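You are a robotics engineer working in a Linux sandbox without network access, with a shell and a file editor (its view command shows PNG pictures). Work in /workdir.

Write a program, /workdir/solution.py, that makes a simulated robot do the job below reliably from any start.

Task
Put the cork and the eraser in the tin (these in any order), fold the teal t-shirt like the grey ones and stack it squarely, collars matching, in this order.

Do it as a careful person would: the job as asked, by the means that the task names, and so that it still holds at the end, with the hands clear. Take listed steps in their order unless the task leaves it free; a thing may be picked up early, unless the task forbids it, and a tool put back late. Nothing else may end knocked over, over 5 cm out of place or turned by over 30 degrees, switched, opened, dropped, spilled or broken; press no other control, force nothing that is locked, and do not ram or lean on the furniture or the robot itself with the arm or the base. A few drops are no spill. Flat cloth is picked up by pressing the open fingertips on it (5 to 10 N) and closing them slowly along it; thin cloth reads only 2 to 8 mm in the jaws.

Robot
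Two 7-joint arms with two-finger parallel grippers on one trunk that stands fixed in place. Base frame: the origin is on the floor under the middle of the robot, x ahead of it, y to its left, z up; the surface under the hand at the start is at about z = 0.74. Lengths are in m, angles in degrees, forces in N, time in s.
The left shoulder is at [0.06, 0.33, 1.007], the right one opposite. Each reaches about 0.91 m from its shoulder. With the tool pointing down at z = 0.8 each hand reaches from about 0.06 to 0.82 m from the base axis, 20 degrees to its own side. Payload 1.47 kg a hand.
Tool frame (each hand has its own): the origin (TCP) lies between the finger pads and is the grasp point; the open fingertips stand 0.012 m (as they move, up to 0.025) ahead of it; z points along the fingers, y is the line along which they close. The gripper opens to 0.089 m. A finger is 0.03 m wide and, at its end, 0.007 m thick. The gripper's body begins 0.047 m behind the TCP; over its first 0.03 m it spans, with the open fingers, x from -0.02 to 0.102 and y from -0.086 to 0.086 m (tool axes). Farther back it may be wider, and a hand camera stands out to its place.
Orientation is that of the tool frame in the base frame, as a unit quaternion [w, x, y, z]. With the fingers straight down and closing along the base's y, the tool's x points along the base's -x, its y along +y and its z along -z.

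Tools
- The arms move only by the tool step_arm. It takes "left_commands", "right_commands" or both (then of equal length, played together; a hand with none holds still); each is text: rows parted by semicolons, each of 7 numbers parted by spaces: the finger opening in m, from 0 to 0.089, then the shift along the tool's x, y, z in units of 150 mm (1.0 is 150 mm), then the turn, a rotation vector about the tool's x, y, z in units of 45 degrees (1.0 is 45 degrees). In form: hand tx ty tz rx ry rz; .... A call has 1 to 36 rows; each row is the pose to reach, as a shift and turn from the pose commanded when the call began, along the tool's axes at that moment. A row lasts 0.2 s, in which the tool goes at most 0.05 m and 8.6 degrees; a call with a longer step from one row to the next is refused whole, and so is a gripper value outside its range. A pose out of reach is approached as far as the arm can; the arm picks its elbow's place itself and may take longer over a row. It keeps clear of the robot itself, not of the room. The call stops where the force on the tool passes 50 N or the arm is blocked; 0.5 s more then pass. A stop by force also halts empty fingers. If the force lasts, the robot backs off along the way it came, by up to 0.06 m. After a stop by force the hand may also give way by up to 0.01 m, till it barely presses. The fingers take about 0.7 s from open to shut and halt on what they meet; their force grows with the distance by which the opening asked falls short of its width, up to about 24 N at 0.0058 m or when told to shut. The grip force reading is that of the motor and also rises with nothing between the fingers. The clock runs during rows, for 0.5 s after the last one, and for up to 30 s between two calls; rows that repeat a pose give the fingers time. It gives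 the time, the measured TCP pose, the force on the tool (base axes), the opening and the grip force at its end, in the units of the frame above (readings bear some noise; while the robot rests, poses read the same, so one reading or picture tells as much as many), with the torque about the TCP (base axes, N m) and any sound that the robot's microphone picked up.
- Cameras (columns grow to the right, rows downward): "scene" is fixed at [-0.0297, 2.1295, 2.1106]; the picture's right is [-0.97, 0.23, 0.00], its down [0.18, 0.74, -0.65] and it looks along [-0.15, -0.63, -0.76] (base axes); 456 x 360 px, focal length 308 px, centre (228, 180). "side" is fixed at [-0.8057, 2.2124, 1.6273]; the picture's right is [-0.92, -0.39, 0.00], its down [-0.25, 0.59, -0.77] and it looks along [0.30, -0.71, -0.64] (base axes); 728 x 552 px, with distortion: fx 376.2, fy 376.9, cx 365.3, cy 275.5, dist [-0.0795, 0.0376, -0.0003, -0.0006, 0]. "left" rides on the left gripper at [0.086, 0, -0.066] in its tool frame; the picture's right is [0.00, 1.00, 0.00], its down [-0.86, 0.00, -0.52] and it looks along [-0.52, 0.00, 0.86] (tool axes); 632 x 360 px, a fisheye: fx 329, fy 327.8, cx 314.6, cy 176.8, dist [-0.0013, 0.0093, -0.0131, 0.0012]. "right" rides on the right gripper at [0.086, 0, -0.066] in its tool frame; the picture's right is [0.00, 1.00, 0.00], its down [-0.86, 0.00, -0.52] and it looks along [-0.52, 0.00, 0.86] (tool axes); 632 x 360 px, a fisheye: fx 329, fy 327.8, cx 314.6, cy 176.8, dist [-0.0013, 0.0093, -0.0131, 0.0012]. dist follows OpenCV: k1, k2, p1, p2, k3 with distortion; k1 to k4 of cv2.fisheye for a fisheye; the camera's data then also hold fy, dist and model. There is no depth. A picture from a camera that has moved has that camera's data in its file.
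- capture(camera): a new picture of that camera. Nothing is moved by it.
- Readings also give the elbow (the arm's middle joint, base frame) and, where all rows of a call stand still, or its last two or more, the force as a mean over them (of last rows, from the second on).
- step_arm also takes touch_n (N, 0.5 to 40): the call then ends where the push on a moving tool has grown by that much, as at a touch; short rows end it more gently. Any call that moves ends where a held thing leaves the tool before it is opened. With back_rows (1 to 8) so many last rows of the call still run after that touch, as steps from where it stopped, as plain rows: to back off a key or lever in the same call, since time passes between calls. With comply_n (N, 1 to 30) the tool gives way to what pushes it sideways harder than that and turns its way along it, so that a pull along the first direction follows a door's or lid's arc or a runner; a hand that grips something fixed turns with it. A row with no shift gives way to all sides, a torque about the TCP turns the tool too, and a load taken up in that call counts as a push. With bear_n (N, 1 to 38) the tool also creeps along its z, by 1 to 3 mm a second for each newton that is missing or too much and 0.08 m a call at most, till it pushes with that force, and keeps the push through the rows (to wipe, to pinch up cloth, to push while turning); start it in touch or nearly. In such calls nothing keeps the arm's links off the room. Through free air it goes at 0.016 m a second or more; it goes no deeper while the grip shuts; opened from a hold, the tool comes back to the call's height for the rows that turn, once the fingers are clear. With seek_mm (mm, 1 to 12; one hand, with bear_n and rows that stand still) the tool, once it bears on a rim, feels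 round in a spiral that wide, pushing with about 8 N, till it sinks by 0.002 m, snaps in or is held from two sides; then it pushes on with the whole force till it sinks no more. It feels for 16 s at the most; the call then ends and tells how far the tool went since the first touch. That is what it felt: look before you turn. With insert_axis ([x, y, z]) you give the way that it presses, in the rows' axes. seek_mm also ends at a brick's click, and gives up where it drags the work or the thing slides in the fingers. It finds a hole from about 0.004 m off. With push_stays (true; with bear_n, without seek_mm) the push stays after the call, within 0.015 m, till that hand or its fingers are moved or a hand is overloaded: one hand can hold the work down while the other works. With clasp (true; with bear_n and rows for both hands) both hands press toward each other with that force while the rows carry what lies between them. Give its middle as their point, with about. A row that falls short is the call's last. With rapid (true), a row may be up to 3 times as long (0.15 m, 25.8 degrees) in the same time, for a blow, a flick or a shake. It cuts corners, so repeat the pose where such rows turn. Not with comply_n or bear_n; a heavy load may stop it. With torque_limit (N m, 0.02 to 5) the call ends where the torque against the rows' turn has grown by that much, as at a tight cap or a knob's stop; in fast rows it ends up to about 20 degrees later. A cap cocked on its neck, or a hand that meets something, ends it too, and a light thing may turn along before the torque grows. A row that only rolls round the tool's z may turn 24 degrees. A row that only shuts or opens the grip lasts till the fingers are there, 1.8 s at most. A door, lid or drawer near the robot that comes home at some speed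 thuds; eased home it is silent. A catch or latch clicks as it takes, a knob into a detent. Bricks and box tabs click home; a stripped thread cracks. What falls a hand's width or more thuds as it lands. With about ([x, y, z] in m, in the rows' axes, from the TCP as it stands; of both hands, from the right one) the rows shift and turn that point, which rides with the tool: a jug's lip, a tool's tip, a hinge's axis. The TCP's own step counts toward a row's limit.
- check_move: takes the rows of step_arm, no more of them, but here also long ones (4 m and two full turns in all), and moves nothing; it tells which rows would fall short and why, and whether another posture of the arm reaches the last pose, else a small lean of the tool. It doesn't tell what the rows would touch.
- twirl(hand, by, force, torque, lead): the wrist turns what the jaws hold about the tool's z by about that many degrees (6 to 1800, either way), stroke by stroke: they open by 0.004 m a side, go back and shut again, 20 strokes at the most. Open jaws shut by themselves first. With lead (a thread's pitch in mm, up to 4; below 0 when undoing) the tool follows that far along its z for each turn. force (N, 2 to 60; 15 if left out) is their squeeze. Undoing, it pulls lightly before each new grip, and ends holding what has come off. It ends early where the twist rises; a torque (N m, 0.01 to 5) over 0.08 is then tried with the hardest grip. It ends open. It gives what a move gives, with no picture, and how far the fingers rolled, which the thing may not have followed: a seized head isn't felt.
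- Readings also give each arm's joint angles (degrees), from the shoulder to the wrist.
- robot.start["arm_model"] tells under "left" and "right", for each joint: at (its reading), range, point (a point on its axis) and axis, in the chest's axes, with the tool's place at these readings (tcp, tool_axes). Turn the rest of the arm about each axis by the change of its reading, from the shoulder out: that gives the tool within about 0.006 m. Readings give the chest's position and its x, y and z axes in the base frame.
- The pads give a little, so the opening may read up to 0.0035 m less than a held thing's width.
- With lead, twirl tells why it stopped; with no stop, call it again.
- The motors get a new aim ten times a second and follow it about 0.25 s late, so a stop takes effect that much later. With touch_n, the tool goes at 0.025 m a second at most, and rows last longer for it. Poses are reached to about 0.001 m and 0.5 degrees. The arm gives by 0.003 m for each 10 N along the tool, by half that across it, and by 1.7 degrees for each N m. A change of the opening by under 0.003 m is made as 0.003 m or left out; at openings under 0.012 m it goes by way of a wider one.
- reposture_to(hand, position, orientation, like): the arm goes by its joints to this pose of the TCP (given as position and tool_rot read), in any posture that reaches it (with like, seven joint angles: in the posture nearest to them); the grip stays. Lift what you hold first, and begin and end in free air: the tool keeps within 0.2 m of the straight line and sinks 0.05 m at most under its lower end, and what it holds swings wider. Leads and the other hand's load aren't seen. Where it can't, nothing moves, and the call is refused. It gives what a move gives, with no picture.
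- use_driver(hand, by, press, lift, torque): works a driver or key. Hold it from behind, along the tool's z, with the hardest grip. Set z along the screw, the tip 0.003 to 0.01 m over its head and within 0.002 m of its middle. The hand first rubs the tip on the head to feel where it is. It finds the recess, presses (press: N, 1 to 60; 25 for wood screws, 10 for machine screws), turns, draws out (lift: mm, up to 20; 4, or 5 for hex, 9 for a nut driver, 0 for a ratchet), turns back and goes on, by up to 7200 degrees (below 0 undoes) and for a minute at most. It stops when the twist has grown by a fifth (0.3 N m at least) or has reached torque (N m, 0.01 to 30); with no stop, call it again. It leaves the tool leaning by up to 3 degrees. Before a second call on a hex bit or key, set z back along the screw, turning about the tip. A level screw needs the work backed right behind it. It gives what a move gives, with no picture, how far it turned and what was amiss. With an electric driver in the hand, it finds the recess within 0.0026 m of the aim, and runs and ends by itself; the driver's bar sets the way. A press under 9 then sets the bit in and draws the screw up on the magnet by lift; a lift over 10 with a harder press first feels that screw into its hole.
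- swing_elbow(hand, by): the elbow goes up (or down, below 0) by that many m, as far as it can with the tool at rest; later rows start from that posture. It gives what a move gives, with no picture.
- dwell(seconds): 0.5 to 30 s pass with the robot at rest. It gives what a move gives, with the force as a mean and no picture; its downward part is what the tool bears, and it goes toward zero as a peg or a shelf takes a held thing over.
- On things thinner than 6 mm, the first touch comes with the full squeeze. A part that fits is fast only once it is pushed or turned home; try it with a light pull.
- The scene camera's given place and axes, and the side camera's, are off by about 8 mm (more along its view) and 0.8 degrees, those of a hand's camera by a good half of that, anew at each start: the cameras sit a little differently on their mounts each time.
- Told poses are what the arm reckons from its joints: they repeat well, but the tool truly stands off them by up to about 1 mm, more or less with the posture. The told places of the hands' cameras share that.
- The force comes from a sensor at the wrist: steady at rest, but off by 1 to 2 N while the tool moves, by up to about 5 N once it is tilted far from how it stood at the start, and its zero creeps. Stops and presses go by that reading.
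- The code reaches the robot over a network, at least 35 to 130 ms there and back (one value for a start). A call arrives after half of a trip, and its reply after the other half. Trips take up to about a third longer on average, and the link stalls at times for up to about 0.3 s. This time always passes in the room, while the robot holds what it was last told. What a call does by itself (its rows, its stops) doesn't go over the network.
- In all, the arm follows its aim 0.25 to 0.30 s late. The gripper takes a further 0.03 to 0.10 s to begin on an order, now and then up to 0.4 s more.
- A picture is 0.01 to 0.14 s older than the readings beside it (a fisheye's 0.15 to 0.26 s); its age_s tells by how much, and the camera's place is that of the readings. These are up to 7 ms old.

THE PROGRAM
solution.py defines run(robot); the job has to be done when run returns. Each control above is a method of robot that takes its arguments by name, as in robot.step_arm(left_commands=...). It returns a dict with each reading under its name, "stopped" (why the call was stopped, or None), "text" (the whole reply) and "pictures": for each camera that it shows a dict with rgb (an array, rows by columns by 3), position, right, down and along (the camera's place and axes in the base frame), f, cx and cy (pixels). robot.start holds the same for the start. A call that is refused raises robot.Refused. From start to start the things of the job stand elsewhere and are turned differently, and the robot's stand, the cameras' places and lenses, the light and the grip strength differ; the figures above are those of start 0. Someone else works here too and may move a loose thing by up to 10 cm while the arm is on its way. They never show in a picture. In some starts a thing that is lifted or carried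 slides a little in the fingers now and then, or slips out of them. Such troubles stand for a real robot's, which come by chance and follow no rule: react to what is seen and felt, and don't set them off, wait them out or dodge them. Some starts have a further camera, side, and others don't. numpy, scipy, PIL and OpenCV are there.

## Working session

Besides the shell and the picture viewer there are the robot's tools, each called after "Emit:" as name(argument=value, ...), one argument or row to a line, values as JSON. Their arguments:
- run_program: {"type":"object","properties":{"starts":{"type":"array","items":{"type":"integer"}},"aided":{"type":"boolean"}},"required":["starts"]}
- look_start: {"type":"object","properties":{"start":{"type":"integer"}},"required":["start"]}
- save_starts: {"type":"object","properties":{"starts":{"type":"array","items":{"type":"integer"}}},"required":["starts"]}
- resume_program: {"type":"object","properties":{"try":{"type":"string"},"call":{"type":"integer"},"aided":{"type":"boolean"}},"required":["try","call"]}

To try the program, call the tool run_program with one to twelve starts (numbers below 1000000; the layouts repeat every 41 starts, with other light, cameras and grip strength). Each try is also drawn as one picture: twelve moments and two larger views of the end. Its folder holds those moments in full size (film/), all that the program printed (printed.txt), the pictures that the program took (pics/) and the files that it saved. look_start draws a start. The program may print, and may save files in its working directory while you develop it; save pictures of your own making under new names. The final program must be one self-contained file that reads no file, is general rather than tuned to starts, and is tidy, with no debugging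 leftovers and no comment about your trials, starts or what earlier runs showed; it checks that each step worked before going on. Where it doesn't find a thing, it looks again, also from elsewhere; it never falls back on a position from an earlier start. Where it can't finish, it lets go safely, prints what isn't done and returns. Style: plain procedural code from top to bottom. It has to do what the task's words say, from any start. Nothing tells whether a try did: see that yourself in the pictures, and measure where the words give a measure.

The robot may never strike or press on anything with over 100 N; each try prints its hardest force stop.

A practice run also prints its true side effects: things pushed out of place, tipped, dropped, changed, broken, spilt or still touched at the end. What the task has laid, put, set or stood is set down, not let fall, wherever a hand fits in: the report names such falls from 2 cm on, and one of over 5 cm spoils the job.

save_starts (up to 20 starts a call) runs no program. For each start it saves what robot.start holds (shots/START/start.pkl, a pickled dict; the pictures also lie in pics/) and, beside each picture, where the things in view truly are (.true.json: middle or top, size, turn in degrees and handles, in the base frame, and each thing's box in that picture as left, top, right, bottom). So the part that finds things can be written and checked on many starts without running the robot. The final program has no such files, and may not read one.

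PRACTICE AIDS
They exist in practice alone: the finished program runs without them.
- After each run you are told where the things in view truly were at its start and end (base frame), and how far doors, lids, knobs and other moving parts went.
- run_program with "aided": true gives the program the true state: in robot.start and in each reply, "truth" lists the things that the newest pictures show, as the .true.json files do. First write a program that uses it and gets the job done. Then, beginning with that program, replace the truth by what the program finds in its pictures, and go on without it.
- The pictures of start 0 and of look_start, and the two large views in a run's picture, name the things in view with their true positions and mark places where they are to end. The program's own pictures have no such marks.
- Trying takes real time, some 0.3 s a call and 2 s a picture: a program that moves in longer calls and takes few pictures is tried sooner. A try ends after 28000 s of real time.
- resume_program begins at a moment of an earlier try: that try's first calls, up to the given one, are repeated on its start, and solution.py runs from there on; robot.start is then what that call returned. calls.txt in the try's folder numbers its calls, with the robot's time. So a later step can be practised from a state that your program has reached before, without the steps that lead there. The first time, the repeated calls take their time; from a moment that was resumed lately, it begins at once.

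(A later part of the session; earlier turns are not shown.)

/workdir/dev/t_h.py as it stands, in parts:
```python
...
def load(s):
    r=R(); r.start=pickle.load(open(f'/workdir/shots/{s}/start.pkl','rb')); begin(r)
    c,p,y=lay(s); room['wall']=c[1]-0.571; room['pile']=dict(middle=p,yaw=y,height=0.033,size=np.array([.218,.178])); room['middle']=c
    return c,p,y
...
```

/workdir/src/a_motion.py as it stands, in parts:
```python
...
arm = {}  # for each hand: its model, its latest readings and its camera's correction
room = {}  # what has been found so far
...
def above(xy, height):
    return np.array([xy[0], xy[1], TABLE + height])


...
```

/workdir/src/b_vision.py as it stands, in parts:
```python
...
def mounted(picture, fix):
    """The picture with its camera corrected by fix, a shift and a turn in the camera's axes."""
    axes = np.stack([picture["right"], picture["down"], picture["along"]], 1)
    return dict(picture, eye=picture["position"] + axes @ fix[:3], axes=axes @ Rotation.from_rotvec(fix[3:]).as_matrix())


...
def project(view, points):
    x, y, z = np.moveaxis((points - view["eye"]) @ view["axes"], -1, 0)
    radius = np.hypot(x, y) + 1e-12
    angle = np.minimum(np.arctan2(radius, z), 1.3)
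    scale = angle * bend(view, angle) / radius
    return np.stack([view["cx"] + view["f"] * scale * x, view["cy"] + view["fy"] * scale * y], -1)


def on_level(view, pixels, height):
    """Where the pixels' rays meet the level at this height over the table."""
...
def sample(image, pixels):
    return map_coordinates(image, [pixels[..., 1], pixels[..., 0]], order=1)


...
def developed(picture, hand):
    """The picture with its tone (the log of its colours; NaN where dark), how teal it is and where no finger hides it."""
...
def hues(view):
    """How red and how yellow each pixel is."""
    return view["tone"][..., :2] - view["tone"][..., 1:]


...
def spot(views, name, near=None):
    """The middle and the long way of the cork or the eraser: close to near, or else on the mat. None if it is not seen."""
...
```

```bash
cd /workdir; cat src/c_tin.py
```

```text
# ---------------------------------------------------------------- looking round

def survey(robot):
    """Calibrate the hands' cameras, find the pile and the wall, and give the views taken.

    The right hand does the looking, unless its camera is washed out.
    """
    first = {}
    for hand in HANDS:
        picture = robot.start["pictures"][hand]
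        arm[hand].update(sees=(picture["rgb"].max(2) > 250).mean() < 0.35, cast=colour_cast(picture))
        first[hand] = developed(picture, hand)
        arm[hand]["fix"] = calibrate([first[hand]], arm[hand]["place"], arm[hand]["axes"])
    hand = room["looker"] = "right" if arm["right"]["sees"] else "left"
    place, axes = arm[hand]["place"], arm[hand]["axes"]
    centres, radii = balls("right", arm["right"]["joints"][None])
    room["wall"] = (centres[0, :, 1] - radii).min()

    views = [first[hand], look(robot, np.array([0.47, 0.22]), -90, 0.42, 8), look(robot, np.array([0.51, 0.03]), -180, 0.45)]
    rim = cloth_outline(views[1:], 0)
    if len(rim) < 300:
        raise Stuck("the teal t-shirt is not in sight")
    room["middle"] = np.percentile(rim, [1, 99], axis=0).mean(0)
    views.append(look(robot, room["middle"] + [0.02, -0.37], -270, 0.42, 8))
    arm[hand]["fix"] = calibrate(views, place, axes)
    views = [mounted(view, arm[hand]["fix"]) for view in views]
    room["mat"] = mat_hue(views)

    room["shirt"] = cloth_in(views[1:], 0.0025) or measure(robot, room["middle"], 0.44, 0.0025)
    beside, size = room["middle"] + [-0.04, -0.42], np.array([0.495 * room["shirt"]["length"], 1.1 * room["shirt"]["half"]])
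    rough = find_pile(views[-1:], beside, 0.2, size)
    views += locate_pile(robot, rough["middle"], rough["size"]) if rough else locate_pile(robot, beside, size)
    room["wall"] = find_wall(views[-3:], room["pile"])
    beyond = room["middle"] + [0.15, -0.35]
    room["tin"] = find_tin(views[-1], beyond, 0.25) or find_tin(views[-3], beyond, 0.25)
    log("survey", room["middle"], room["wall"], room["pile"], room["tin"])  #DEV
    return views


def locate_pile(robot, near, size):
    """Look for the pile around near, measure it from two places above it, and give the two views."""
    aim = near
    for shift in ((0.1, 0.04), (-0.08, 0.04), (0, 0.1), (0.03, 0), (0, 0)):
        views = [look(robot, aim + [along, 0], -270, 0.34, 8) for along in (-0.03, 0.07)]
        pile = find_pile(views, aim, 0.18, size)
        if pile and np.abs(pile["middle"] - aim).max() < 0.05:
            room["pile"] = pile
            return views
        aim = pile["middle"] if pile else near + shift
    raise Stuck("the pile of grey shirts is not in sight")


def locate_tin(robot):
    """Find the tin from above, and give the view."""
    near = room["tin"]["middle"] if room["tin"] else room["middle"] + [0.2, -0.35]
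    looks = (((0, 0.01), -180, 0.3), ((-0.04, 0.04), -270, 0.42), ((0, 0.2), -180, 0.42), ((-0.2, 0.1), -270, 0.42))
    for shift, yaw, height in looks:
        view = look(robot, near + shift, yaw, height, 8)
        room["tin"] = find_tin(view, near + shift, 0.2)
        if room["tin"]:
            log("tin", room["tin"])  #DEV
            return view
    raise Stuck("the tin is not in sight")


def search(robot, name, near):
    """Look for the cork or the eraser, first where it was and then all round the shirt."""
    round_shirt = [((-0.14, -0.2), -270), ((-0.14, 0.22), -90), ((-0.12, -0.2), -120),
                   ((-0.08, 0), -180), ((0.12, -0.28), -180), ((0.12, 0.15), -180)]
    places = [] if near is None else [(near, -180), (near, -90)]
    for xy, yaw in places + [(room["middle"] + shift, yaw) for shift, yaw in round_shirt]:
        thing = spot([look(robot, np.maximum(xy, [0.3, room["wall"] + 0.2]), yaw, 0.38)], name, near)
        if thing:
            return thing
    raise Stuck(f"the {name} is not in sight")


# ---------------------------------------------------------------- the cork and the eraser

def grips_for(hand, name, thing, goal):
    """Ways to take the thing and to set it down at goal, with the same lean so that it lands as it stood; the handiest first.

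    The hand leans toward its shoulder to reach far, and is turned about and leans away from it to reach near.
    """
    def lean(xy, yaw):
        return leaning(hand, above(xy, 0.05), down(yaw), down(yaw)[:, 1])[1]

    def outward(xy):
        return heading(shoulder(hand) - above(xy, 0))

    xy, pile = thing["middle"], room["pile"]["middle"]
    if name == "cork":
        choices = [(outward(xy) + turn, 0.06, abs(turn) / 10) for turn in (0, -35, 35, -70, 70)]
    else:
        choices = [(outward(xy) + wrap(thing["yaw"] + turn - outward(xy), 180), opening, cost)
                   for turn, opening, cost in ((0, 0.055, 0), (90, 0.07, 20))]
    past_pile = [min(goal[0], pile[0] + 0.17), max(goal[1], pile[1] + 0.17, min(xy[1], pile[1] + 0.3))]
    grips = []
    for yaw, opening, cost in choices:
        for about, turn in itertools.product((0, 180), (0, -30, 30)):
            pitch = max(lean(xy, yaw), lean(goal, outward(goal) + turn), about / 12)
            take, put = down(yaw + about, pitch), down(outward(goal) + turn, pitch)
            height = (0.007 if name == "cork" else 0.005) + 0.015 * np.sin(np.radians(pitch))
            way = [pose(above(xy, 0.11), take, opening), pose(above(xy, height), take, 0.03)[:2] + (opening,)]
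            way += [pose(above(point, height + 0.042), axes, 0) for point, axes in ((xy, take), (past_pile, put), (goal, put))]
            if pitch < 34:
                grips.append({"hand": hand, "goal": goal, "way": way, "height": height, "opening": opening,
                              "cost": pitch + cost + (about + abs(turn)) / 8})
    return sorted(grips, key=lambda grip: grip["cost"])


def best_grip(robot, name, thing, goal):
    """The grip that brings the thing to goal; what is awkward for the right hand, the left one sets beside the shirt for it."""
    handover = room["middle"] + [-0.1, 0.215 * np.sign(thing["middle"][1] - room["middle"][1])]
    rated = []
    for hand, other, place in (("right", "left", goal), ("left", "right", handover)):
        if hand == "right" or np.linalg.norm(thing["middle"] - handover) > 0.04:
            rest(robot, other)
            for grip in grips_for(hand, name, thing, place):
                rated.append((plan({hand: grip["way"]})[0], grip))
                if rated[-1][0] < 0.05:
                    log("grip", len(rated), hand, grip["cost"])  #DEV
                    return grip
    if not rated:
        raise Stuck(f"the {name} is out of reach")
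    log("!! grip", np.round([r[0] for r in rated], 1))  #DEV
    return min(rated, key=lambda option: option[0])[1]


def set_down(robot, hand, xy, height):
    """Lower the held thing till it stands, and let go. False, still holding it, if it meets something higher up."""
    axes = arm[hand]["axes"]
    if move(robot, {hand: [pose(above(xy, height + 0.008), axes, 0)]}, step=0.004, touch_n=3):
        move(robot, {hand: [pose(above(xy, height - 0.008), axes, 0)]}, step=0.002, touch_n=2.5)
    log("set down at %.4f" % (tips_of(hand)[2] - TABLE - height))  #DEV
    if tips_of(hand)[2] > TABLE + height + 0.013 and arm[hand]["width"] > 0.012:
        move(robot, {hand: [here(hand, 0.02 * UP)]})
        return False
    move(robot, {hand: [here(hand, opening=arm[hand]["width"] + 0.014)]}, wait=1)
    move(robot, {hand: [here(hand, 0.03 * UP)]}, step=0.015)
    return True


def glance(robot, hand, name, thing):
    """The thing as this hand's camera sees it now, or None; as it was last seen if that camera is washed out."""
    return spot([snap(robot, hand)], name, thing["middle"]) if arm[hand]["sees"] else thing


def carry(robot, name, thing, goal):
    """One try at bringing the thing to goal. Gives the place to look for it afterwards."""
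    for _ in range(4):
        grip, xy = best_grip(robot, name, thing, goal), thing["middle"]
        hand = grip["hand"]
        get_ready(robot, {hand: grip["way"]})
        move(robot, {hand: grip["way"][:1]}, wait=2)
        thing = glance(robot, hand, name, thing)
        log("hover", name, xy, thing, "opening", grip["opening"])  #DEV
        if thing is None:
            return xy
        if np.linalg.norm(thing["middle"] - xy) < 0.015:
            break
    else:
        return thing["middle"]

    taking, lifted = ((place + level(thing["middle"] - xy), axes, opening) for place, axes, opening in grip["way"][1:3])
    xy, way = thing["middle"], [lifted, *grip["way"][3:]]
    move(robot, {hand: [(taking[0] + 0.04 * UP, *taking[1:])]})
    thing = glance(robot, hand, name, thing)
    log("low", thing)  #DEV
    if thing and np.linalg.norm(thing["middle"] - xy) > 0.012:
        return thing["middle"]
    if not move(robot, {hand: [taking]}, step=0.005, touch_n=4):
        return xy
    move(robot, {hand: [here(hand, opening=0)]})
    log("gripped %.4f" % arm[hand]["width"])  #DEV
    if arm[hand]["width"] < 0.012:
        move(robot, {hand: [here(hand, opening=grip["opening"])]})
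        return xy

    if nears_wall(spaced({hand: [here(hand), *way]}, 0.03), 0.02):
        log("!! new posture for carrying")  #DEV
        way[0] = (way[0][0] + 0.07 * UP, *way[0][1:])
        get_ready(robot, {hand: way})
    move(robot, {hand: way}, step=0.03)
    if arm[hand]["width"] < 0.012:
        return tips_of(hand)[:2]
    floor = 0.004 if hand == "right" else 0
    if np.linalg.norm(tips_of(hand)[:2] - grip["goal"]) < 0.01:
        if set_down(robot, hand, grip["goal"], grip["height"] + floor):
            return grip["goal"]
        move(robot, {hand: way[1:2]}, step=0.03)
    move(robot, {hand: [lifted]}, step=0.03)
    if not set_down(robot, hand, xy, grip["height"] + 0.004):
        raise Stuck(f"there is no free place for the {name}")
    return xy


def beyond_tin(xy):
    """How far the place lies outside the tin's ends and outside its sides."""
    return np.abs((xy - room["tin"]["middle"]) @ flat(room["tin"]["yaw"])) - [0.081, 0.046]


def in_tin(thing):
    return beyond_tin(thing["middle"]).max() < -0.003


def stow(robot, name, other, views, view):
    """Put the thing into the tin, at the end that the other one leaves free, and see that it lies there.

    views show the mat and view the tin; the newest view of the tin is given back.
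    """
    thing = spot(views, name) or search(robot, name, None)
    for _ in range(8):
        middle, along = room["tin"]["middle"], flat(room["tin"]["yaw"])[:, 0]
        taken = spot([view], other, middle)
        side = -np.sign((taken["middle"] - middle) @ along) if taken and in_tin(taken) else -np.sign(along[1] + 1e-6)
        near = carry(robot, name, thing, middle + 0.034 * side * along)
        view = locate_tin(robot)
        thing = spot([view], name, near)
        log("after carry", name, near, thing)  #DEV
        if thing and in_tin(thing):
            return view
        thing = search(robot, name, near)
    raise Stuck(f"the {name} did not get into the tin")
```

```bash
cd /workdir; grep -n "def spot" -A75 src/b_vision.py; ls runs/080_start537578/pics | grep png | head -24; cat dev/lib2.py
```

```text
164:def spot(views, name, near=None):
165-    """The middle and the long way of the cork or the eraser: close to near, or else on the mat. None if it is not seen."""
166-    best = None
167-    for view in views:
168-        red, yellow = np.moveaxis(np.nan_to_num(hues(view) - room["mat"], nan=-1), -1, 0)
169-        if name == "cork":
170-            tint, height = np.where(red > -0.03, yellow / 0.37, 0), 0.018
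171-        else:
172-            tint, height = np.where((red > 0.06) & (yellow < 0), (red - yellow) / 0.45, 0), 0.009
173-        mask = cv2.morphologyEx((tint > 0.55).astype(np.uint8), cv2.MORPH_OPEN, np.ones((5, 5), np.uint8))
174-        like_mat = ((np.abs(red) < 0.07) & (np.abs(yellow) < 0.12)).astype(float)
175-        for contour in cv2.findContours(mask, cv2.RETR_EXTERNAL, cv2.CHAIN_APPROX_NONE)[0]:
176-            pixels = contour[:, 0].astype(float)
177-            rim = on_level(view, pixels, height)[:, :2].astype(np.float32)
178-            middle, size, angle = cv2.minAreaRect(rim)
179-            strong = np.median(sample(tint, (pixels + pixels.mean(0)) / 2)) > 0.7
180-            if not (strong and 0.015 < min(size) < 0.042 and max(size) < 0.075 and cv2.contourArea(rim) > 3.5e-4):
181-                continue
182-            ring = project(view, above(middle, 0) + [rot("z", a)[:, 0] * 0.04 for a in range(0, 360, 15)])
183-            rank = sample(like_mat, ring).mean() - 6 * max(abs(middle[1] - room["middle"][1]) - 0.37, 0)
184-            if near is not None:
185-                rank += max(1.5 - np.linalg.norm(middle - near) / 0.11, 0)
186-            if rank > (best["rank"] if best else 0.35):
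187-                best = {"middle": np.array(middle), "yaw": angle + 90 * (size[1] > size[0]), "rank": rank}
188-    return best
189-
190-
191-def find_tin(view, near, reach):
192-    """The middle and the long way of the tin, by the four straight edges of its rim. None if it is not seen."""
193-    cell, (a, b), best = 0.003, (27, 16), None
194-    for yaw in range(0, 180, 4):
195-        grey, xy = plan_view(view, 0.02, near, yaw, reach + 0.09, cell)
196-        along, across = (slope / np.hypot(slope, 0.08) for slope in np.nan_to_num(np.gradient(grey)))
197-        ends = cv2.dilate(np.abs(cv2.blur(along, (int(1.6 * b), 1))), np.ones((3, 1), np.uint8))
198-        sides = cv2.dilate(np.abs(cv2.blur(across, (1, int(1.6 * a)))), np.ones((1, 3), np.uint8))
199-        score = (ends[:-2 * a, b:-b] * ends[2 * a:, b:-b] * sides[a:-a, :-2 * b] * sides[a:-a, 2 * b:]) ** 0.25
200-        i, j = np.unravel_index(score.argmax(), score.shape)
201-        if score[i, j] > (best["score"] if best else 0.6):
202-            best = {"middle": xy[i + a, j + b], "yaw": yaw, "score": score[i, j]}
203-    return best
204-
205-
206-def folded_outline(length, width):
207-    """Points round a folded t-shirt and round its collar, and at each the way to the darker side."""
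208-    half = [(-0.5, 0), (-0.5, -0.38), (-0.43, -0.48), (0.39, -0.5), (0.44, -0.33), (0.28, -0.27), (0.2, -0.17), (0.16, -0.06)]
209-    corners = np.array(half + [(u, -v) for u, v in half[::-1]]) * [length, width]
210-    points, ways = [], []
211-    for i, (a, b) in enumerate(zip(corners[:-1], corners[1:])):
212-        side = np.linalg.norm(b - a)
213-        count = int(side / (0.0015 if 4 <= i <= 10 else 0.003))
214-        points += list(np.linspace(a, b, count, endpoint=False))
215-        ways += [np.array([b[1] - a[1], a[0] - b[0]]) / side] * count
216-    return np.array(points), np.array(ways)
217-
218-
219-def find_pile(views, near, reach, size):
220-    """The top shirt of the pile: its middle, the way to its collar, its size and its height. None if it is not seen.
221-
222-    size is a first guess; the height takes two views.
223-    """
224-    points, ways = folded_outline(*size)
225-    cell = 0.003
226-    border = int(size[0] / 2 / cell) + 3
227-    kernel = np.zeros((2 * border + 1, 2 * border + 1, 2), np.float32)
228-    np.add.at(kernel, tuple((np.round(points / cell).astype(int) + border).T), -ways)
229-    guesses = []
230-    for yaw, zoom in itertools.product(range(-180, 180, 5), (0.96, 1, 1.04)):
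231-        score = 0
232-        for view in views:
233-            grey, xy = plan_view(view, 0.035, near, yaw, reach + 0.12, zoom * cell)
234-            slopes = np.nan_to_num(np.gradient(grey))
235-            slopes /= np.sqrt((slopes ** 2).sum(0) + 0.012 ** 2)
236-            score = score + cv2.filter2D(slopes[0], -1, kernel[..., 0]) + cv2.filter2D(slopes[1], -1, kernel[..., 1])
237-        guesses.append((score.max(), *xy[np.unravel_index(score.argmax(), score.shape)], yaw, 0.035, zoom, zoom))
238-    greys = [view["tone"].mean(2) for view in views]
239-    unit = np.array([0.004, 0.004, 2, 0.005, 0.03, 0.03])
000_left.png
000_right.png
000_scene.png
000_side.png
004_right.png
006_right.png
009_right.png
012_right.png
014_right.png
017_right.png
020_right.png
023_right.png
037_right.png
039_right.png
041_right.png
044_right.png
048_right.png
051_right.png
053_right.png
067_right.png
070_right.png
072_right.png
075_right.png
078_right.png
import sys,glob,json,cv2,os,pickle,numpy as np
exec(open('/workdir/src/dev_head.py').read().replace('open("log.txt"','open("/dev/null"'))
exec(''.join(open('/workdir/src/'+f).read() for f in ('a_motion.py','b_vision.py','c_tin.py','d_fold.py','d_stack.py')))
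def raw(f):
    p={k:np.array(v) if isinstance(v,list) else v for k,v in json.load(open(f[:-4]+'.json')).items()}; p['rgb']=cv2.imread(f)[...,::-1].copy(); return p
def pic(f):
    h='left' if 'left' in f else 'right'
    arm[h]={'width':OPEN,'cast':colour_cast(raw(sorted(glob.glob(os.path.dirname(f)+'/*_%s.png'%h))[0]))}
    return developed(raw(f),h)
```

View /workdir/runs/080_start537578/pics/037_right.png

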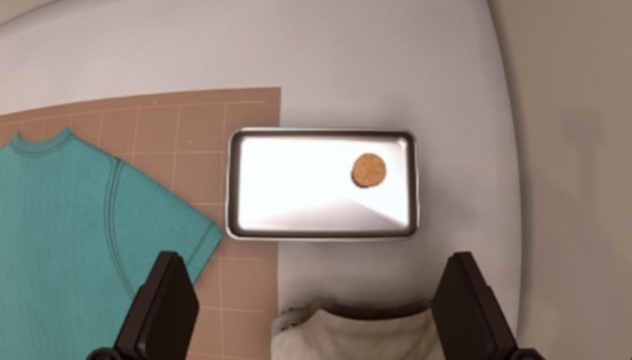

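```bash
cd /workdir; cat src/dev_head.py; sed -n 1,163p src/b_vision.py
```

```text
import pickle as _pk, numpy as _np
_np.set_printoptions(precision=4, suppress=True, linewidth=220, legacy="1.25")
_LOG = open("log.txt", "w", buffering=1); _D = {"t": 0.0, "n": 0}
def log(*a): print("%6.1f" % _D["t"], *a, file=_LOG)
def dev_note(reply):
    _D["t"] = reply["time_s"]; _D["last"] = reply
    for line in reply["text"].split("\n"):
        if any(k in line for k in ("leant", "sound", "heard", "out of reach", "keeps clear", "short by")): log("!!", line[:160])
def dev_save(picture, fix):
    _D["n"] += 1
    _pk.dump(dict(pic=picture, fix=fix), open("v%02d.pkl" % _D["n"], "wb")); log("picture v%02d" % _D["n"])
    for t in _D.get("truth") or []:
        if "teal" in t["name"]: log("   truth", {k: t.get(k) for k in ("centre", "top_z", "corners")})
        if "folded" in t["name"] and t["centre"][2] > 0.76: log("   truth grey", t["centre"], t["yaw"])
def status(tag):
    r = _D["last"]
    log(tag, *["| %s tip=%s F=%s w=%.4f" % (h[0], _np.round(tips_of(h) - [0, 0, TABLE], 4), _np.round(r[h + "_force"], 1), arm[h]["width"]) for h in HANDS])
def checkpoint(name):
    _pk.dump((arm, {k: v for k, v in room.items() if k != "tin view"}), open("state_%s.pkl" % name, "wb")); log("== checkpoint", name)
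def restore(robot, run, name):
    a, r = _pk.load(open("/workdir/runs/%s/state_%s.pkl" % (run, name), "rb")); arm.update(a); room.update(r); note(robot.start)
def describe(tag, c):
    log(tag, c["origin"], "yaw %.1f len %.4f half %.4f" % (c["yaw"], c["length"], c["half"]))
    us = _np.arange(0.02, c["length"] - 0.02, 0.04)
    log("   left ", _np.round([side_of(c, 1, u, 0.01) * 1000 for u in us]), "right", _np.round([side_of(c, -1, u, 0.01) * 1000 for u in us]))
    log("   end  ", _np.round([end_of(c, v, 0.005) * 1000 for v in _np.arange(-0.08, 0.081, 0.02)]))
def dev_before(rows):
    _D["rows"] = (rows, {h: arm[h]["joints"].copy() for h in rows})
def dev_after():
    rows, before = _D["rows"]
    with open("joints.pkl", "ab") as f: _pk.dump((_D["t"], rows, before, {h: arm[h]["joints"].copy() for h in rows}), f)
    for h in rows:
        q = before[h][None]; k = int(_np.argmin([_np.linalg.norm(r[0] - arm[h]["place"]) + 1e-6 * (len(rows[h]) - i) for i, r in enumerate(rows[h])]))
        for r in rows[h][:k + 1]: q = solve(h, q, r, 3)[0]
        real = arm[h]["joints"][None]
        d = _np.linalg.norm(forward(h, q)[2][0, 3] - forward(h, real)[2][0, 3])
        if d > 0.03 or wall_gap(h, real)[0] < 0.025: log("   elbow", h, "off %.3f wall %.3f" % (d, wall_gap(h, real)[0]), _np.round(before[h]), _np.round(q[0]), _np.round(real[0]))


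# ---------------------------------------------------------------- cameras

def mounted(picture, fix):
    """The picture with its camera corrected by fix, a shift and a turn in the camera's axes."""
    axes = np.stack([picture["right"], picture["down"], picture["along"]], 1)
    return dict(picture, eye=picture["position"] + axes @ fix[:3], axes=axes @ Rotation.from_rotvec(fix[3:]).as_matrix())


def bend(view, angle):
    """The fisheye's distortion at this angle off its axis."""
    return np.polyval([*view["dist"][::-1], 1], angle * angle)


def project(view, points):
    x, y, z = np.moveaxis((points - view["eye"]) @ view["axes"], -1, 0)
    radius = np.hypot(x, y) + 1e-12
    angle = np.minimum(np.arctan2(radius, z), 1.3)
    scale = angle * bend(view, angle) / radius
    return np.stack([view["cx"] + view["f"] * scale * x, view["cy"] + view["fy"] * scale * y], -1)


def on_level(view, pixels, height):
    """Where the pixels' rays meet the level at this height over the table."""
    a, b = (pixels[..., 0] - view["cx"]) / view["f"], (pixels[..., 1] - view["cy"]) / view["fy"]
    angle = radius = np.hypot(a, b) + 1e-12
    for _ in range(5):
        angle = radius / bend(view, angle)
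    ray = np.stack([a * np.sin(angle) / radius, b * np.sin(angle) / radius, np.cos(angle)], -1) @ view["axes"].T
    return view["eye"] + ray * ((TABLE + height - view["eye"][2]) / np.minimum(ray[..., 2], -0.05))[..., None]


def sample(image, pixels):
    return map_coordinates(image, [pixels[..., 1], pixels[..., 0]], order=1)


def colour_cast(picture):
    """How much greener than it is the camera shows the teal shirt, which fills much of this picture."""
    red, green, _ = np.moveaxis(cv2.blur(picture["rgb"].astype(np.float32), (5, 5)) + 8, -1, 0)
    ratio = green / red
    return np.median(ratio[ratio > 0.82 * np.percentile(ratio, 96)]) / 1.455


def developed(picture, hand):
    """The picture with its tone (the log of its colours; NaN where dark), how teal it is and where no finger hides it."""
    colours = cv2.GaussianBlur(picture["rgb"].astype(np.float32), (0, 0), 0.7)
    light = colours.max(2)
    dark = cv2.morphologyEx((light < 0.42 * np.median(light)).astype(np.uint8), cv2.MORPH_OPEN, np.ones((11, 11), np.uint8))
    tone = np.log(colours + 8)
    tone[cv2.dilate(dark, np.ones((9, 9), np.uint8)) > 0] = np.nan
    dark[:, np.abs(np.arange(dark.shape[1]) - picture["cx"]) < 900 * arm[hand]["width"]] = 0
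    clear = cv2.erode(1 - dark, np.ones((15, 15), np.uint8), borderValue=0).astype(float)
    return dict(picture, tone=tone, teal=colours[..., 1] + 8 - arm[hand]["cast"] * (colours[..., 0] + 8), clear=clear)


def snap(robot, hand):
    picture = robot.capture(camera=hand)["pictures"][hand]  #FINAL
    reply = robot.capture(camera=hand); picture = reply["pictures"][hand]; _D["truth"] = reply.get("truth")  #DEV
    dev_save(picture, arm[hand]["fix"])  #DEV
    return mounted(developed(picture, hand), arm[hand]["fix"])


def look(robot, xy, yaw=-180, height=0.4, slant=0):
    """A view of the place from above, slanted as far as the arm needs to reach."""
    hand = room["looker"]
    for slant, yaw in itertools.product(range(slant, 50, 8), (yaw, heading(shoulder(hand) - above(xy, 0)))):
        axes = down(yaw, 31 + slant)
        eye = above(xy + flat(yaw)[:, 0] * height * np.tan(np.radians(slant)), height)
        ways = {hand: [(eye - axes @ CAMERA, axes, OPEN)]}
        if postures(hand, ways[hand]):
            break
    rest(robot, HANDS[hand == "left"])
    get_ready(robot, ways)
    if arm[hand]["asked"] < OPEN:
        move(robot, {hand: [here(hand, opening=OPEN)]})
    return snap(robot, hand)


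def plan_view(view, height, middle, yaw, reach, cell):
    """The view's grey tone laid on a level, rows running along yaw, and the place of each cell."""
    steps = np.arange(-round(reach / cell), round(reach / cell) + 1) * cell
    xy = middle + np.stack(np.meshgrid(steps, steps, indexing="ij"), -1) @ flat(yaw).T
    pixels = project(view, np.dstack([xy, np.full(xy.shape[:2], TABLE + height)])).astype(np.float32)
    return cv2.remap(view["tone"].mean(2), pixels[..., 0], pixels[..., 1], cv2.INTER_LINEAR, borderValue=np.nan), xy


def finger_ends(pictures):
    """The pixels of the open fingers' ends, which are dark in all pictures."""
    light = np.max([picture["rgb"].max(2) for picture in pictures], 0).astype(np.float32)
    ends = []
    for left in (110, 400):
        window = cv2.resize(light[200:300, left:left + 120], None, fx=4, fy=4)
        _, labels, stats, _ = cv2.connectedComponentsWithStats((window < 0.45 * np.median(window[:60])).astype(np.uint8))
        if len(stats) < 2:
            return None
        finger = labels == 1 + stats[1:, cv2.CC_STAT_AREA].argmax()
        top = np.argmax(finger[:-24].sum(1) > 48)
        across = np.flatnonzero(finger[top + 24])
        if not 75 < len(across) < 125:
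            return None
        ends.append([left + across.mean() / 4 - 0.375, 199.5 + top / 4])
    return np.array(ends)


def teal_edge(view):
    """The clearly seen pixels of the teal shirt's edge, and each pixel's distance inside that edge."""
    teal = cv2.resize(view["teal"], None, fx=3, fy=3) > 1
    contours = cv2.findContours(teal.astype(np.uint8), cv2.RETR_EXTERNAL, cv2.CHAIN_APPROX_NONE)[0]
    inside = np.zeros(teal.shape, np.uint8)
    edge = np.zeros((0, 2))
    if contours:
        contour = max(contours, key=cv2.contourArea)
        cv2.drawContours(inside, [contour], 0, 1, -1)
        edge = (contour[::4, 0] - 1) / 3
    depth = np.subtract(*(np.minimum(cv2.distanceTransform(part, cv2.DIST_L2, 0), 900) for part in (inside, 1 - inside)))
    depth = cv2.resize(depth - 0.5 * np.sign(depth), view["clear"].shape[::-1], interpolation=cv2.INTER_AREA) / 3
    return edge[sample(view["clear"], edge) > 0.99], depth


def calibrate(pictures, place, axes):
    """The camera's error on its mount: the fingers have to show where they are, and the shirt alike in all pictures.

    place and axes are the tool's for the first picture.
    """
    edges = [teal_edge(picture) for picture in pictures]
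    ends = finger_ends(pictures)
    fingers = place + np.array([[0.0132, -0.0495, 0.012], [0.0132, 0.0495, 0.012]]) @ axes.T
    pairs = [(i, j) for i in range(len(pictures)) for j in range(len(pictures)) if i != j]
    spread = np.repeat([0.004, 0.007] + [0.0005, 0.0015] * len(pictures), 3)

    def landings(x):
        views = [mounted(picture, x[:6] + own) for picture, own in zip(pictures, x[6:].reshape(-1, 6))]
        return [project(views[j], on_level(views[i], edges[i][0], 0.0025)) for i, j in pairs]

    def misfit(x, used):
        parts = [0.4 * np.arcsinh(sample(edges[j][1], pixels[keep])) for (_, j), pixels, keep in zip(pairs, landings(x), used)]
        if ends is not None:
            parts.append((project(mounted(pictures[0], x[:6]), fingers) - ends).ravel() / 0.7)
        return np.concatenate(parts + [x / spread])

    x = np.zeros(len(spread))
    for reach in (25, 3):
        used = [(sample(pictures[j]["clear"], pixels) > 0.99) & (np.abs(sample(edges[j][1], pixels)) < reach)
                for (_, j), pixels in zip(pairs, landings(x))]
        x = least_squares(misfit, x, x_scale=spread, args=(used,)).x
    log("calibrated", x[:3] * 1000, np.degrees(x[3:6]), ends is not None)  #DEV
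    return x[:6]


# ---------------------------------------------------------------- finding things

def hues(view):
    """How red and how yellow each pixel is."""
    return view["tone"][..., :2] - view["tone"][..., 1:]


def mat_hue(views):
    """The hue of the mat, from a band round the shirt."""
    bands = [hues(view)[np.abs(teal_edge(view)[1] + 14) < 8] for view in views]
    return np.nanmedian(np.concatenate(bands), axis=0)
```

```bash
cd /workdir/dev; cat > t_spot.py <<'E'
exec(open('lib2.py').read())
a,r=pickle.load(open('/workdir/runs/080_start537578/state_survey.pkl','rb')); arm.update(a); room.update(r)
print(room['mat'], arm['right']['cast'])
for n in (9,10,13,16):
    d=pickle.load(open('/workdir/runs/080_start537578/v%02d.pkl'%n,'rb'))
    view=mounted(developed(d['pic'],'right'),d['fix'])
    near=np.array([0.7283,-0.3671])
    red, yellow = np.moveaxis(np.nan_to_num(hues(view) - room["mat"], nan=-1), -1, 0)
    px=project(view,above(np.array([0.723,-0.362]),0.018)); x,y=px.round().astype(int)
    print(n,px,red[y-3:y+4,x-3:x+4].mean(),yellow[y-3:y+4,x-3:x+4].mean(), d['pic']['rgb'][y-3:y+4,x-3:x+4].mean((0,1)), spot([view],'cork',near))
    tint, height = np.where(red > -0.03, yellow / 0.37, 0), 0.018
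    mask = cv2.morphologyEx((tint > 0.55).astype(np.uint8), cv2.MORPH_OPEN, np.ones((5, 5), np.uint8))
    for contour in cv2.findContours(mask, cv2.RETR_EXTERNAL, cv2.CHAIN_APPROX_NONE)[0]:
        pixels = contour[:, 0].astype(float)
        rim = on_level(view, pixels, height)[:, :2].astype(np.float32)
        middle, size, angle = cv2.minAreaRect(rim)
        print('  ',np.round(middle,3),np.round(size,4),np.median(sample(tint, (pixels + pixels.mean(0)) / 2)),cv2.contourArea(rim))
    print(np.round(red[y-12:y+13:3,x-12:x+13:3],2)); print(np.round(yellow[y-12:y+13:3,x-12:x+13:3],2))
E
python3 t_spot.py
```

```text
[0.2835 0.2093] 1.0437098
9 [359.9276 183.6503] -0.027009837 0.036355894 [151.9796 115.6531  89.8571] None
   [ 0.736 -0.374] [0.0205 0.0161] 0.6033366 0.0002714212537657801
[[-0.3  -0.18  0.03  0.05  0.06  0.07  0.07  0.07  0.08]
 [-0.3  -0.17  0.04  0.06  0.06  0.06  0.07  0.06  0.08]
 [-0.3  -0.2   0.03  0.04  0.06  0.06  0.06  0.07  0.07]
 [-0.3  -0.27 -0.06  0.04  0.05  0.06  0.05  0.07  0.07]
 [-0.3  -0.3  -0.23 -0.05  0.03  0.04  0.05  0.04  0.02]
 [-0.31 -0.3  -0.29 -0.26 -0.2  -0.16 -0.16 -0.2  -0.24]
 [-0.3  -0.3  -0.3  -0.3  -0.3  -0.29 -0.3  -0.3  -0.3 ]
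 [-0.31 -0.3  -0.31 -0.31 -0.31 -0.31 -0.3  -0.31 -0.3 ]
 [-0.3  -0.3  -0.3  -0.31 -0.31 -0.31 -0.3  -0.3  -0.3 ]]
[[-0.21 -0.14  0.1   0.16  0.19  0.2   0.21  0.22  0.21]
 [-0.21 -0.13  0.1   0.17  0.18  0.19  0.21  0.22  0.22]
 [-0.21 -0.16  0.07  0.15  0.18  0.21  0.21  0.21  0.21]
 [-0.21 -0.19 -0.06  0.11  0.16  0.19  0.19  0.2   0.2 ]
 [-0.21 -0.21 -0.18 -0.04  0.1   0.13  0.14  0.13  0.1 ]
 [-0.21 -0.21 -0.21 -0.2  -0.15 -0.12 -0.11 -0.16 -0.19]
 [-0.21 -0.21 -0.21 -0.21 -0.21 -0.21 -0.21 -0.21 -0.21]
 [-0.21 -0.21 -0.21 -0.21 -0.21 -0.21 -0.21 -0.21 -0.21]
 [-0.21 -0.21 -0.21 -0.21 -0.21 -0.21 -0.22 -0.22 -0.21]]
10 [325.8497 187.0254] -0.030494982 0.03616575 [200.7755 155.2449 122.3878] None
[[-0.28 -0.27 -0.11  0.03  0.05  0.05  0.06  0.06  0.07]
 [-0.28 -0.26 -0.04  0.04  0.05  0.05  0.06  0.06  0.05]
 [-0.28 -0.27 -0.07  0.05  0.05  0.06  0.06  0.06  0.06]
 [-0.28 -0.28 -0.18  0.02  0.05  0.06  0.05  0.05  0.05]
 [-0.28 -0.28 -0.27 -0.12  0.03  0.04  0.05  0.04  0.01]
 [-0.28 -0.28 -0.28 -0.27 -0.17 -0.1  -0.1  -0.12 -0.21]
 [-0.28 -0.28 -0.28 -0.28 -0.28 -0.28 -0.28 -0.28 -0.28]
 [-0.28 -0.28 -0.28 -0.28 -0.28 -0.29 -0.28 -0.28 -0.28]
 [-0.28 -0.28 -0.28 -0.28 -0.28 -0.28 -0.28 -0.28 -0.28]]
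[[-0.21 -0.2  -0.08  0.12  0.15  0.16  0.17  0.18  0.17]
 [-0.21 -0.19 -0.    0.13  0.15  0.17  0.16  0.17  0.17]
 [-0.21 -0.19 -0.04  0.12  0.15  0.15  0.16  0.17  0.17]
 [-0.21 -0.21 -0.13  0.09  0.15  0.16  0.15  0.15  0.15]
 [-0.21 -0.21 -0.19 -0.08  0.09  0.13  0.15  0.14  0.07]
 [-0.21 -0.21 -0.21 -0.19 -0.13 -0.05 -0.05 -0.08 -0.16]
 [-0.21 -0.21 -0.21 -0.21 -0.2  -0.2  -0.2  -0.2  -0.21]
 [-0.21 -0.21 -0.21 -0.21 -0.21 -0.21 -0.21 -0.21 -0.21]
 [-0.21 -0.21 -0.21 -0.21 -0.21 -0.21 -0.21 -0.21 -0.21]]
13 [301.4605 178.2097] 0.13036768 0.43339145 [152.9796  98.449   48.    ] {'middle': array([ 0.7219, -0.3663]), 'yaw': 176.86363983154297, 'rank': 1.3181932488387544}
   [ 0.722 -0.366] [0.0283 0.0316] 1.1748188 0.0007265017267146234
[[0.11 0.21 0.15 0.14 0.15 0.14 0.13 0.14 0.14]
 [0.16 0.15 0.14 0.14 0.15 0.16 0.14 0.16 0.15]
 [0.14 0.15 0.14 0.15 0.14 0.13 0.14 0.14 0.13]
 [0.12 0.12 0.13 0.14 0.14 0.13 0.13 0.14 0.14]
 [0.13 0.13 0.14 0.14 0.13 0.12 0.13 0.13 0.13]
 [0.12 0.13 0.12 0.12 0.13 0.12 0.12 0.13 0.11]
 [0.12 0.11 0.12 0.11 0.11 0.11 0.12 0.12 0.12]
 [0.11 0.11 0.12 0.12 0.1  0.11 0.12 0.12 0.11]
 [0.09 0.12 0.1  0.1  0.1  0.11 0.11 0.11 0.12]]
[[0.13 0.53 0.5  0.47 0.5  0.47 0.47 0.47 0.46]
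 [0.38 0.47 0.46 0.47 0.48 0.49 0.48 0.53 0.48]
 [0.42 0.46 0.45 0.47 0.46 0.43 0.43 0.45 0.45]
 [0.42 0.43 0.43 0.44 0.47 0.44 0.45 0.44 0.44]
 [0.43 0.43 0.44 0.45 0.44 0.4  0.41 0.43 0.43]
 [0.39 0.41 0.39 0.39 0.41 0.41 0.4  0.4  0.39]
 [0.4  0.39 0.39 0.37 0.36 0.37 0.39 0.4  0.39]
 [0.36 0.36 0.38 0.37 0.35 0.38 0.38 0.37 0.37]
 [0.27 0.37 0.35 0.37 0.34 0.37 0.34 0.36 0.36]]
16 [366.4369 184.3775] -0.12687297 -0.056111977 [193.2857 168.9592 151.0408] None
   [ 0.739 -0.367] [0.017  0.0216] 0.6116998 0.00031012584859713144
[[ 0.04  0.06  0.06  0.06  0.07  0.07  0.08  0.07  0.07]
 [ 0.04  0.05  0.06  0.07  0.07  0.07  0.07  0.07  0.07]
 [ 0.03  0.04  0.06  0.07  0.05  0.07  0.07  0.07  0.03]
 [-0.14  0.04  0.05  0.05  0.05  0.04  0.02 -0.07 -0.18]
 [-0.27 -0.21 -0.15 -0.13 -0.14 -0.19 -0.24 -0.27 -0.28]
 [-0.28 -0.28 -0.28 -0.28 -0.28 -0.28 -0.28 -0.28 -0.28]
 [-0.28 -0.28 -0.28 -0.28 -0.28 -0.28 -0.28 -0.28 -0.29]
 [-0.28 -0.28 -0.29 -0.28 -0.28 -0.28 -0.28 -0.28 -0.29]
 [-0.28 -0.28 -0.28 -0.28 -0.28 -0.28 -0.29 -0.28 -0.28]]
[[ 0.12  0.19  0.2   0.2   0.22  0.23  0.23  0.22  0.23]
 [ 0.11  0.17  0.2   0.21  0.21  0.21  0.22  0.23  0.22]
 [ 0.06  0.15  0.17  0.19  0.21  0.21  0.21  0.21  0.11]
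 [-0.13  0.08  0.14  0.16  0.17  0.15  0.08 -0.02 -0.15]
 [-0.2  -0.15 -0.12 -0.1  -0.09 -0.15 -0.18 -0.2  -0.21]
 [-0.21 -0.21 -0.21 -0.21 -0.21 -0.21 -0.21 -0.21 -0.21]
 [-0.21 -0.21 -0.21 -0.21 -0.21 -0.21 -0.21 -0.21 -0.21]
 [-0.21 -0.21 -0.21 -0.21 -0.21 -0.21 -0.21 -0.21 -0.21]
 [-0.21 -0.21 -0.21 -0.21 -0.21 -0.21 -0.21 -0.21 -0.21]]
```

```bash
cd /workdir; cat src/e_run.py; grep -n "in_tin\|beyond_tin\|def above" -n src/*.py; grep -n "def above" -A4 src/a_motion.py; ls runs | wc -l; ls -d runs/*/v09.pkl | wc -l
```

```text
# ---------------------------------------------------------------- the job

def let_go(robot):
    """Set down what the hands still hold, and take them clear."""
    for hand in HANDS:
        if holds(hand):
            move(robot, {hand: [here(hand, (TABLE + 0.005 - tips_of(hand)[2]) * UP)]}, step=0.005, touch_n=3)
            move(robot, {hand: [here(hand, opening=arm[hand]["width"] + 0.025)]}, wait=2)
    rise(robot, HANDS, 0.16)
    for hand in HANDS:
        rest(robot, hand)


def begin(robot):
    room.clear()
    room["chest"] = np.array(robot.start["chest position"], float)
    for hand in HANDS:
        arm[hand] = {"model": robot.start["arm_model"][hand], "asked": OPEN}
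    note(robot.start)


def run(robot):
    begin(robot)
    to_do = ["put the cork in the tin", "put the eraser in the tin", "fold the teal t-shirt", "stack it on the grey ones"]
    try:
        views = survey(robot)
        checkpoint("survey")  #DEV
        view = stow(robot, "cork", "eraser", views, locate_tin(robot))
        to_do.pop(0)
        stow(robot, "eraser", "cork", views, view)
        to_do.pop(0)
        checkpoint("tin")  #DEV
        bundle = fold(robot)
        to_do.pop(0)
        room["bundle"] = bundle; checkpoint("bundle")  #DEV
        stack(robot, bundle)
        to_do.pop(0)
        look(robot, room["pile"]["middle"], -270, 0.22, 45)  #DEV
    except Exception as why:
        print(f"Stopped: {why}. Not done: {'; '.join(to_do)}.")
        import traceback; log("!! " + traceback.format_exc())  #DEV
    let_go(robot)
src/a_motion.py:57:def above(xy, height):
src/c_tin.py:200:def beyond_tin(xy):
src/c_tin.py:205:def in_tin(thing):
src/c_tin.py:206:    return beyond_tin(thing["middle"]).max() < -0.003
src/c_tin.py:218:        side = -np.sign((taken["middle"] - middle) @ along) if taken and in_tin(taken) else -np.sign(along[1] + 1e-6)
src/c_tin.py:223:        if thing and in_tin(thing):
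src/d_stack.py:33:        u, v = max(cuff, key=lambda place: min(np.linalg.norm(np.maximum(beyond_tin(at(shirt, *place)), 0)), 0.03))
57:def above(xy, height):
58-    return np.array([xy[0], xy[1], TABLE + height])
59-
60-
61-def level(way):
215
111
```

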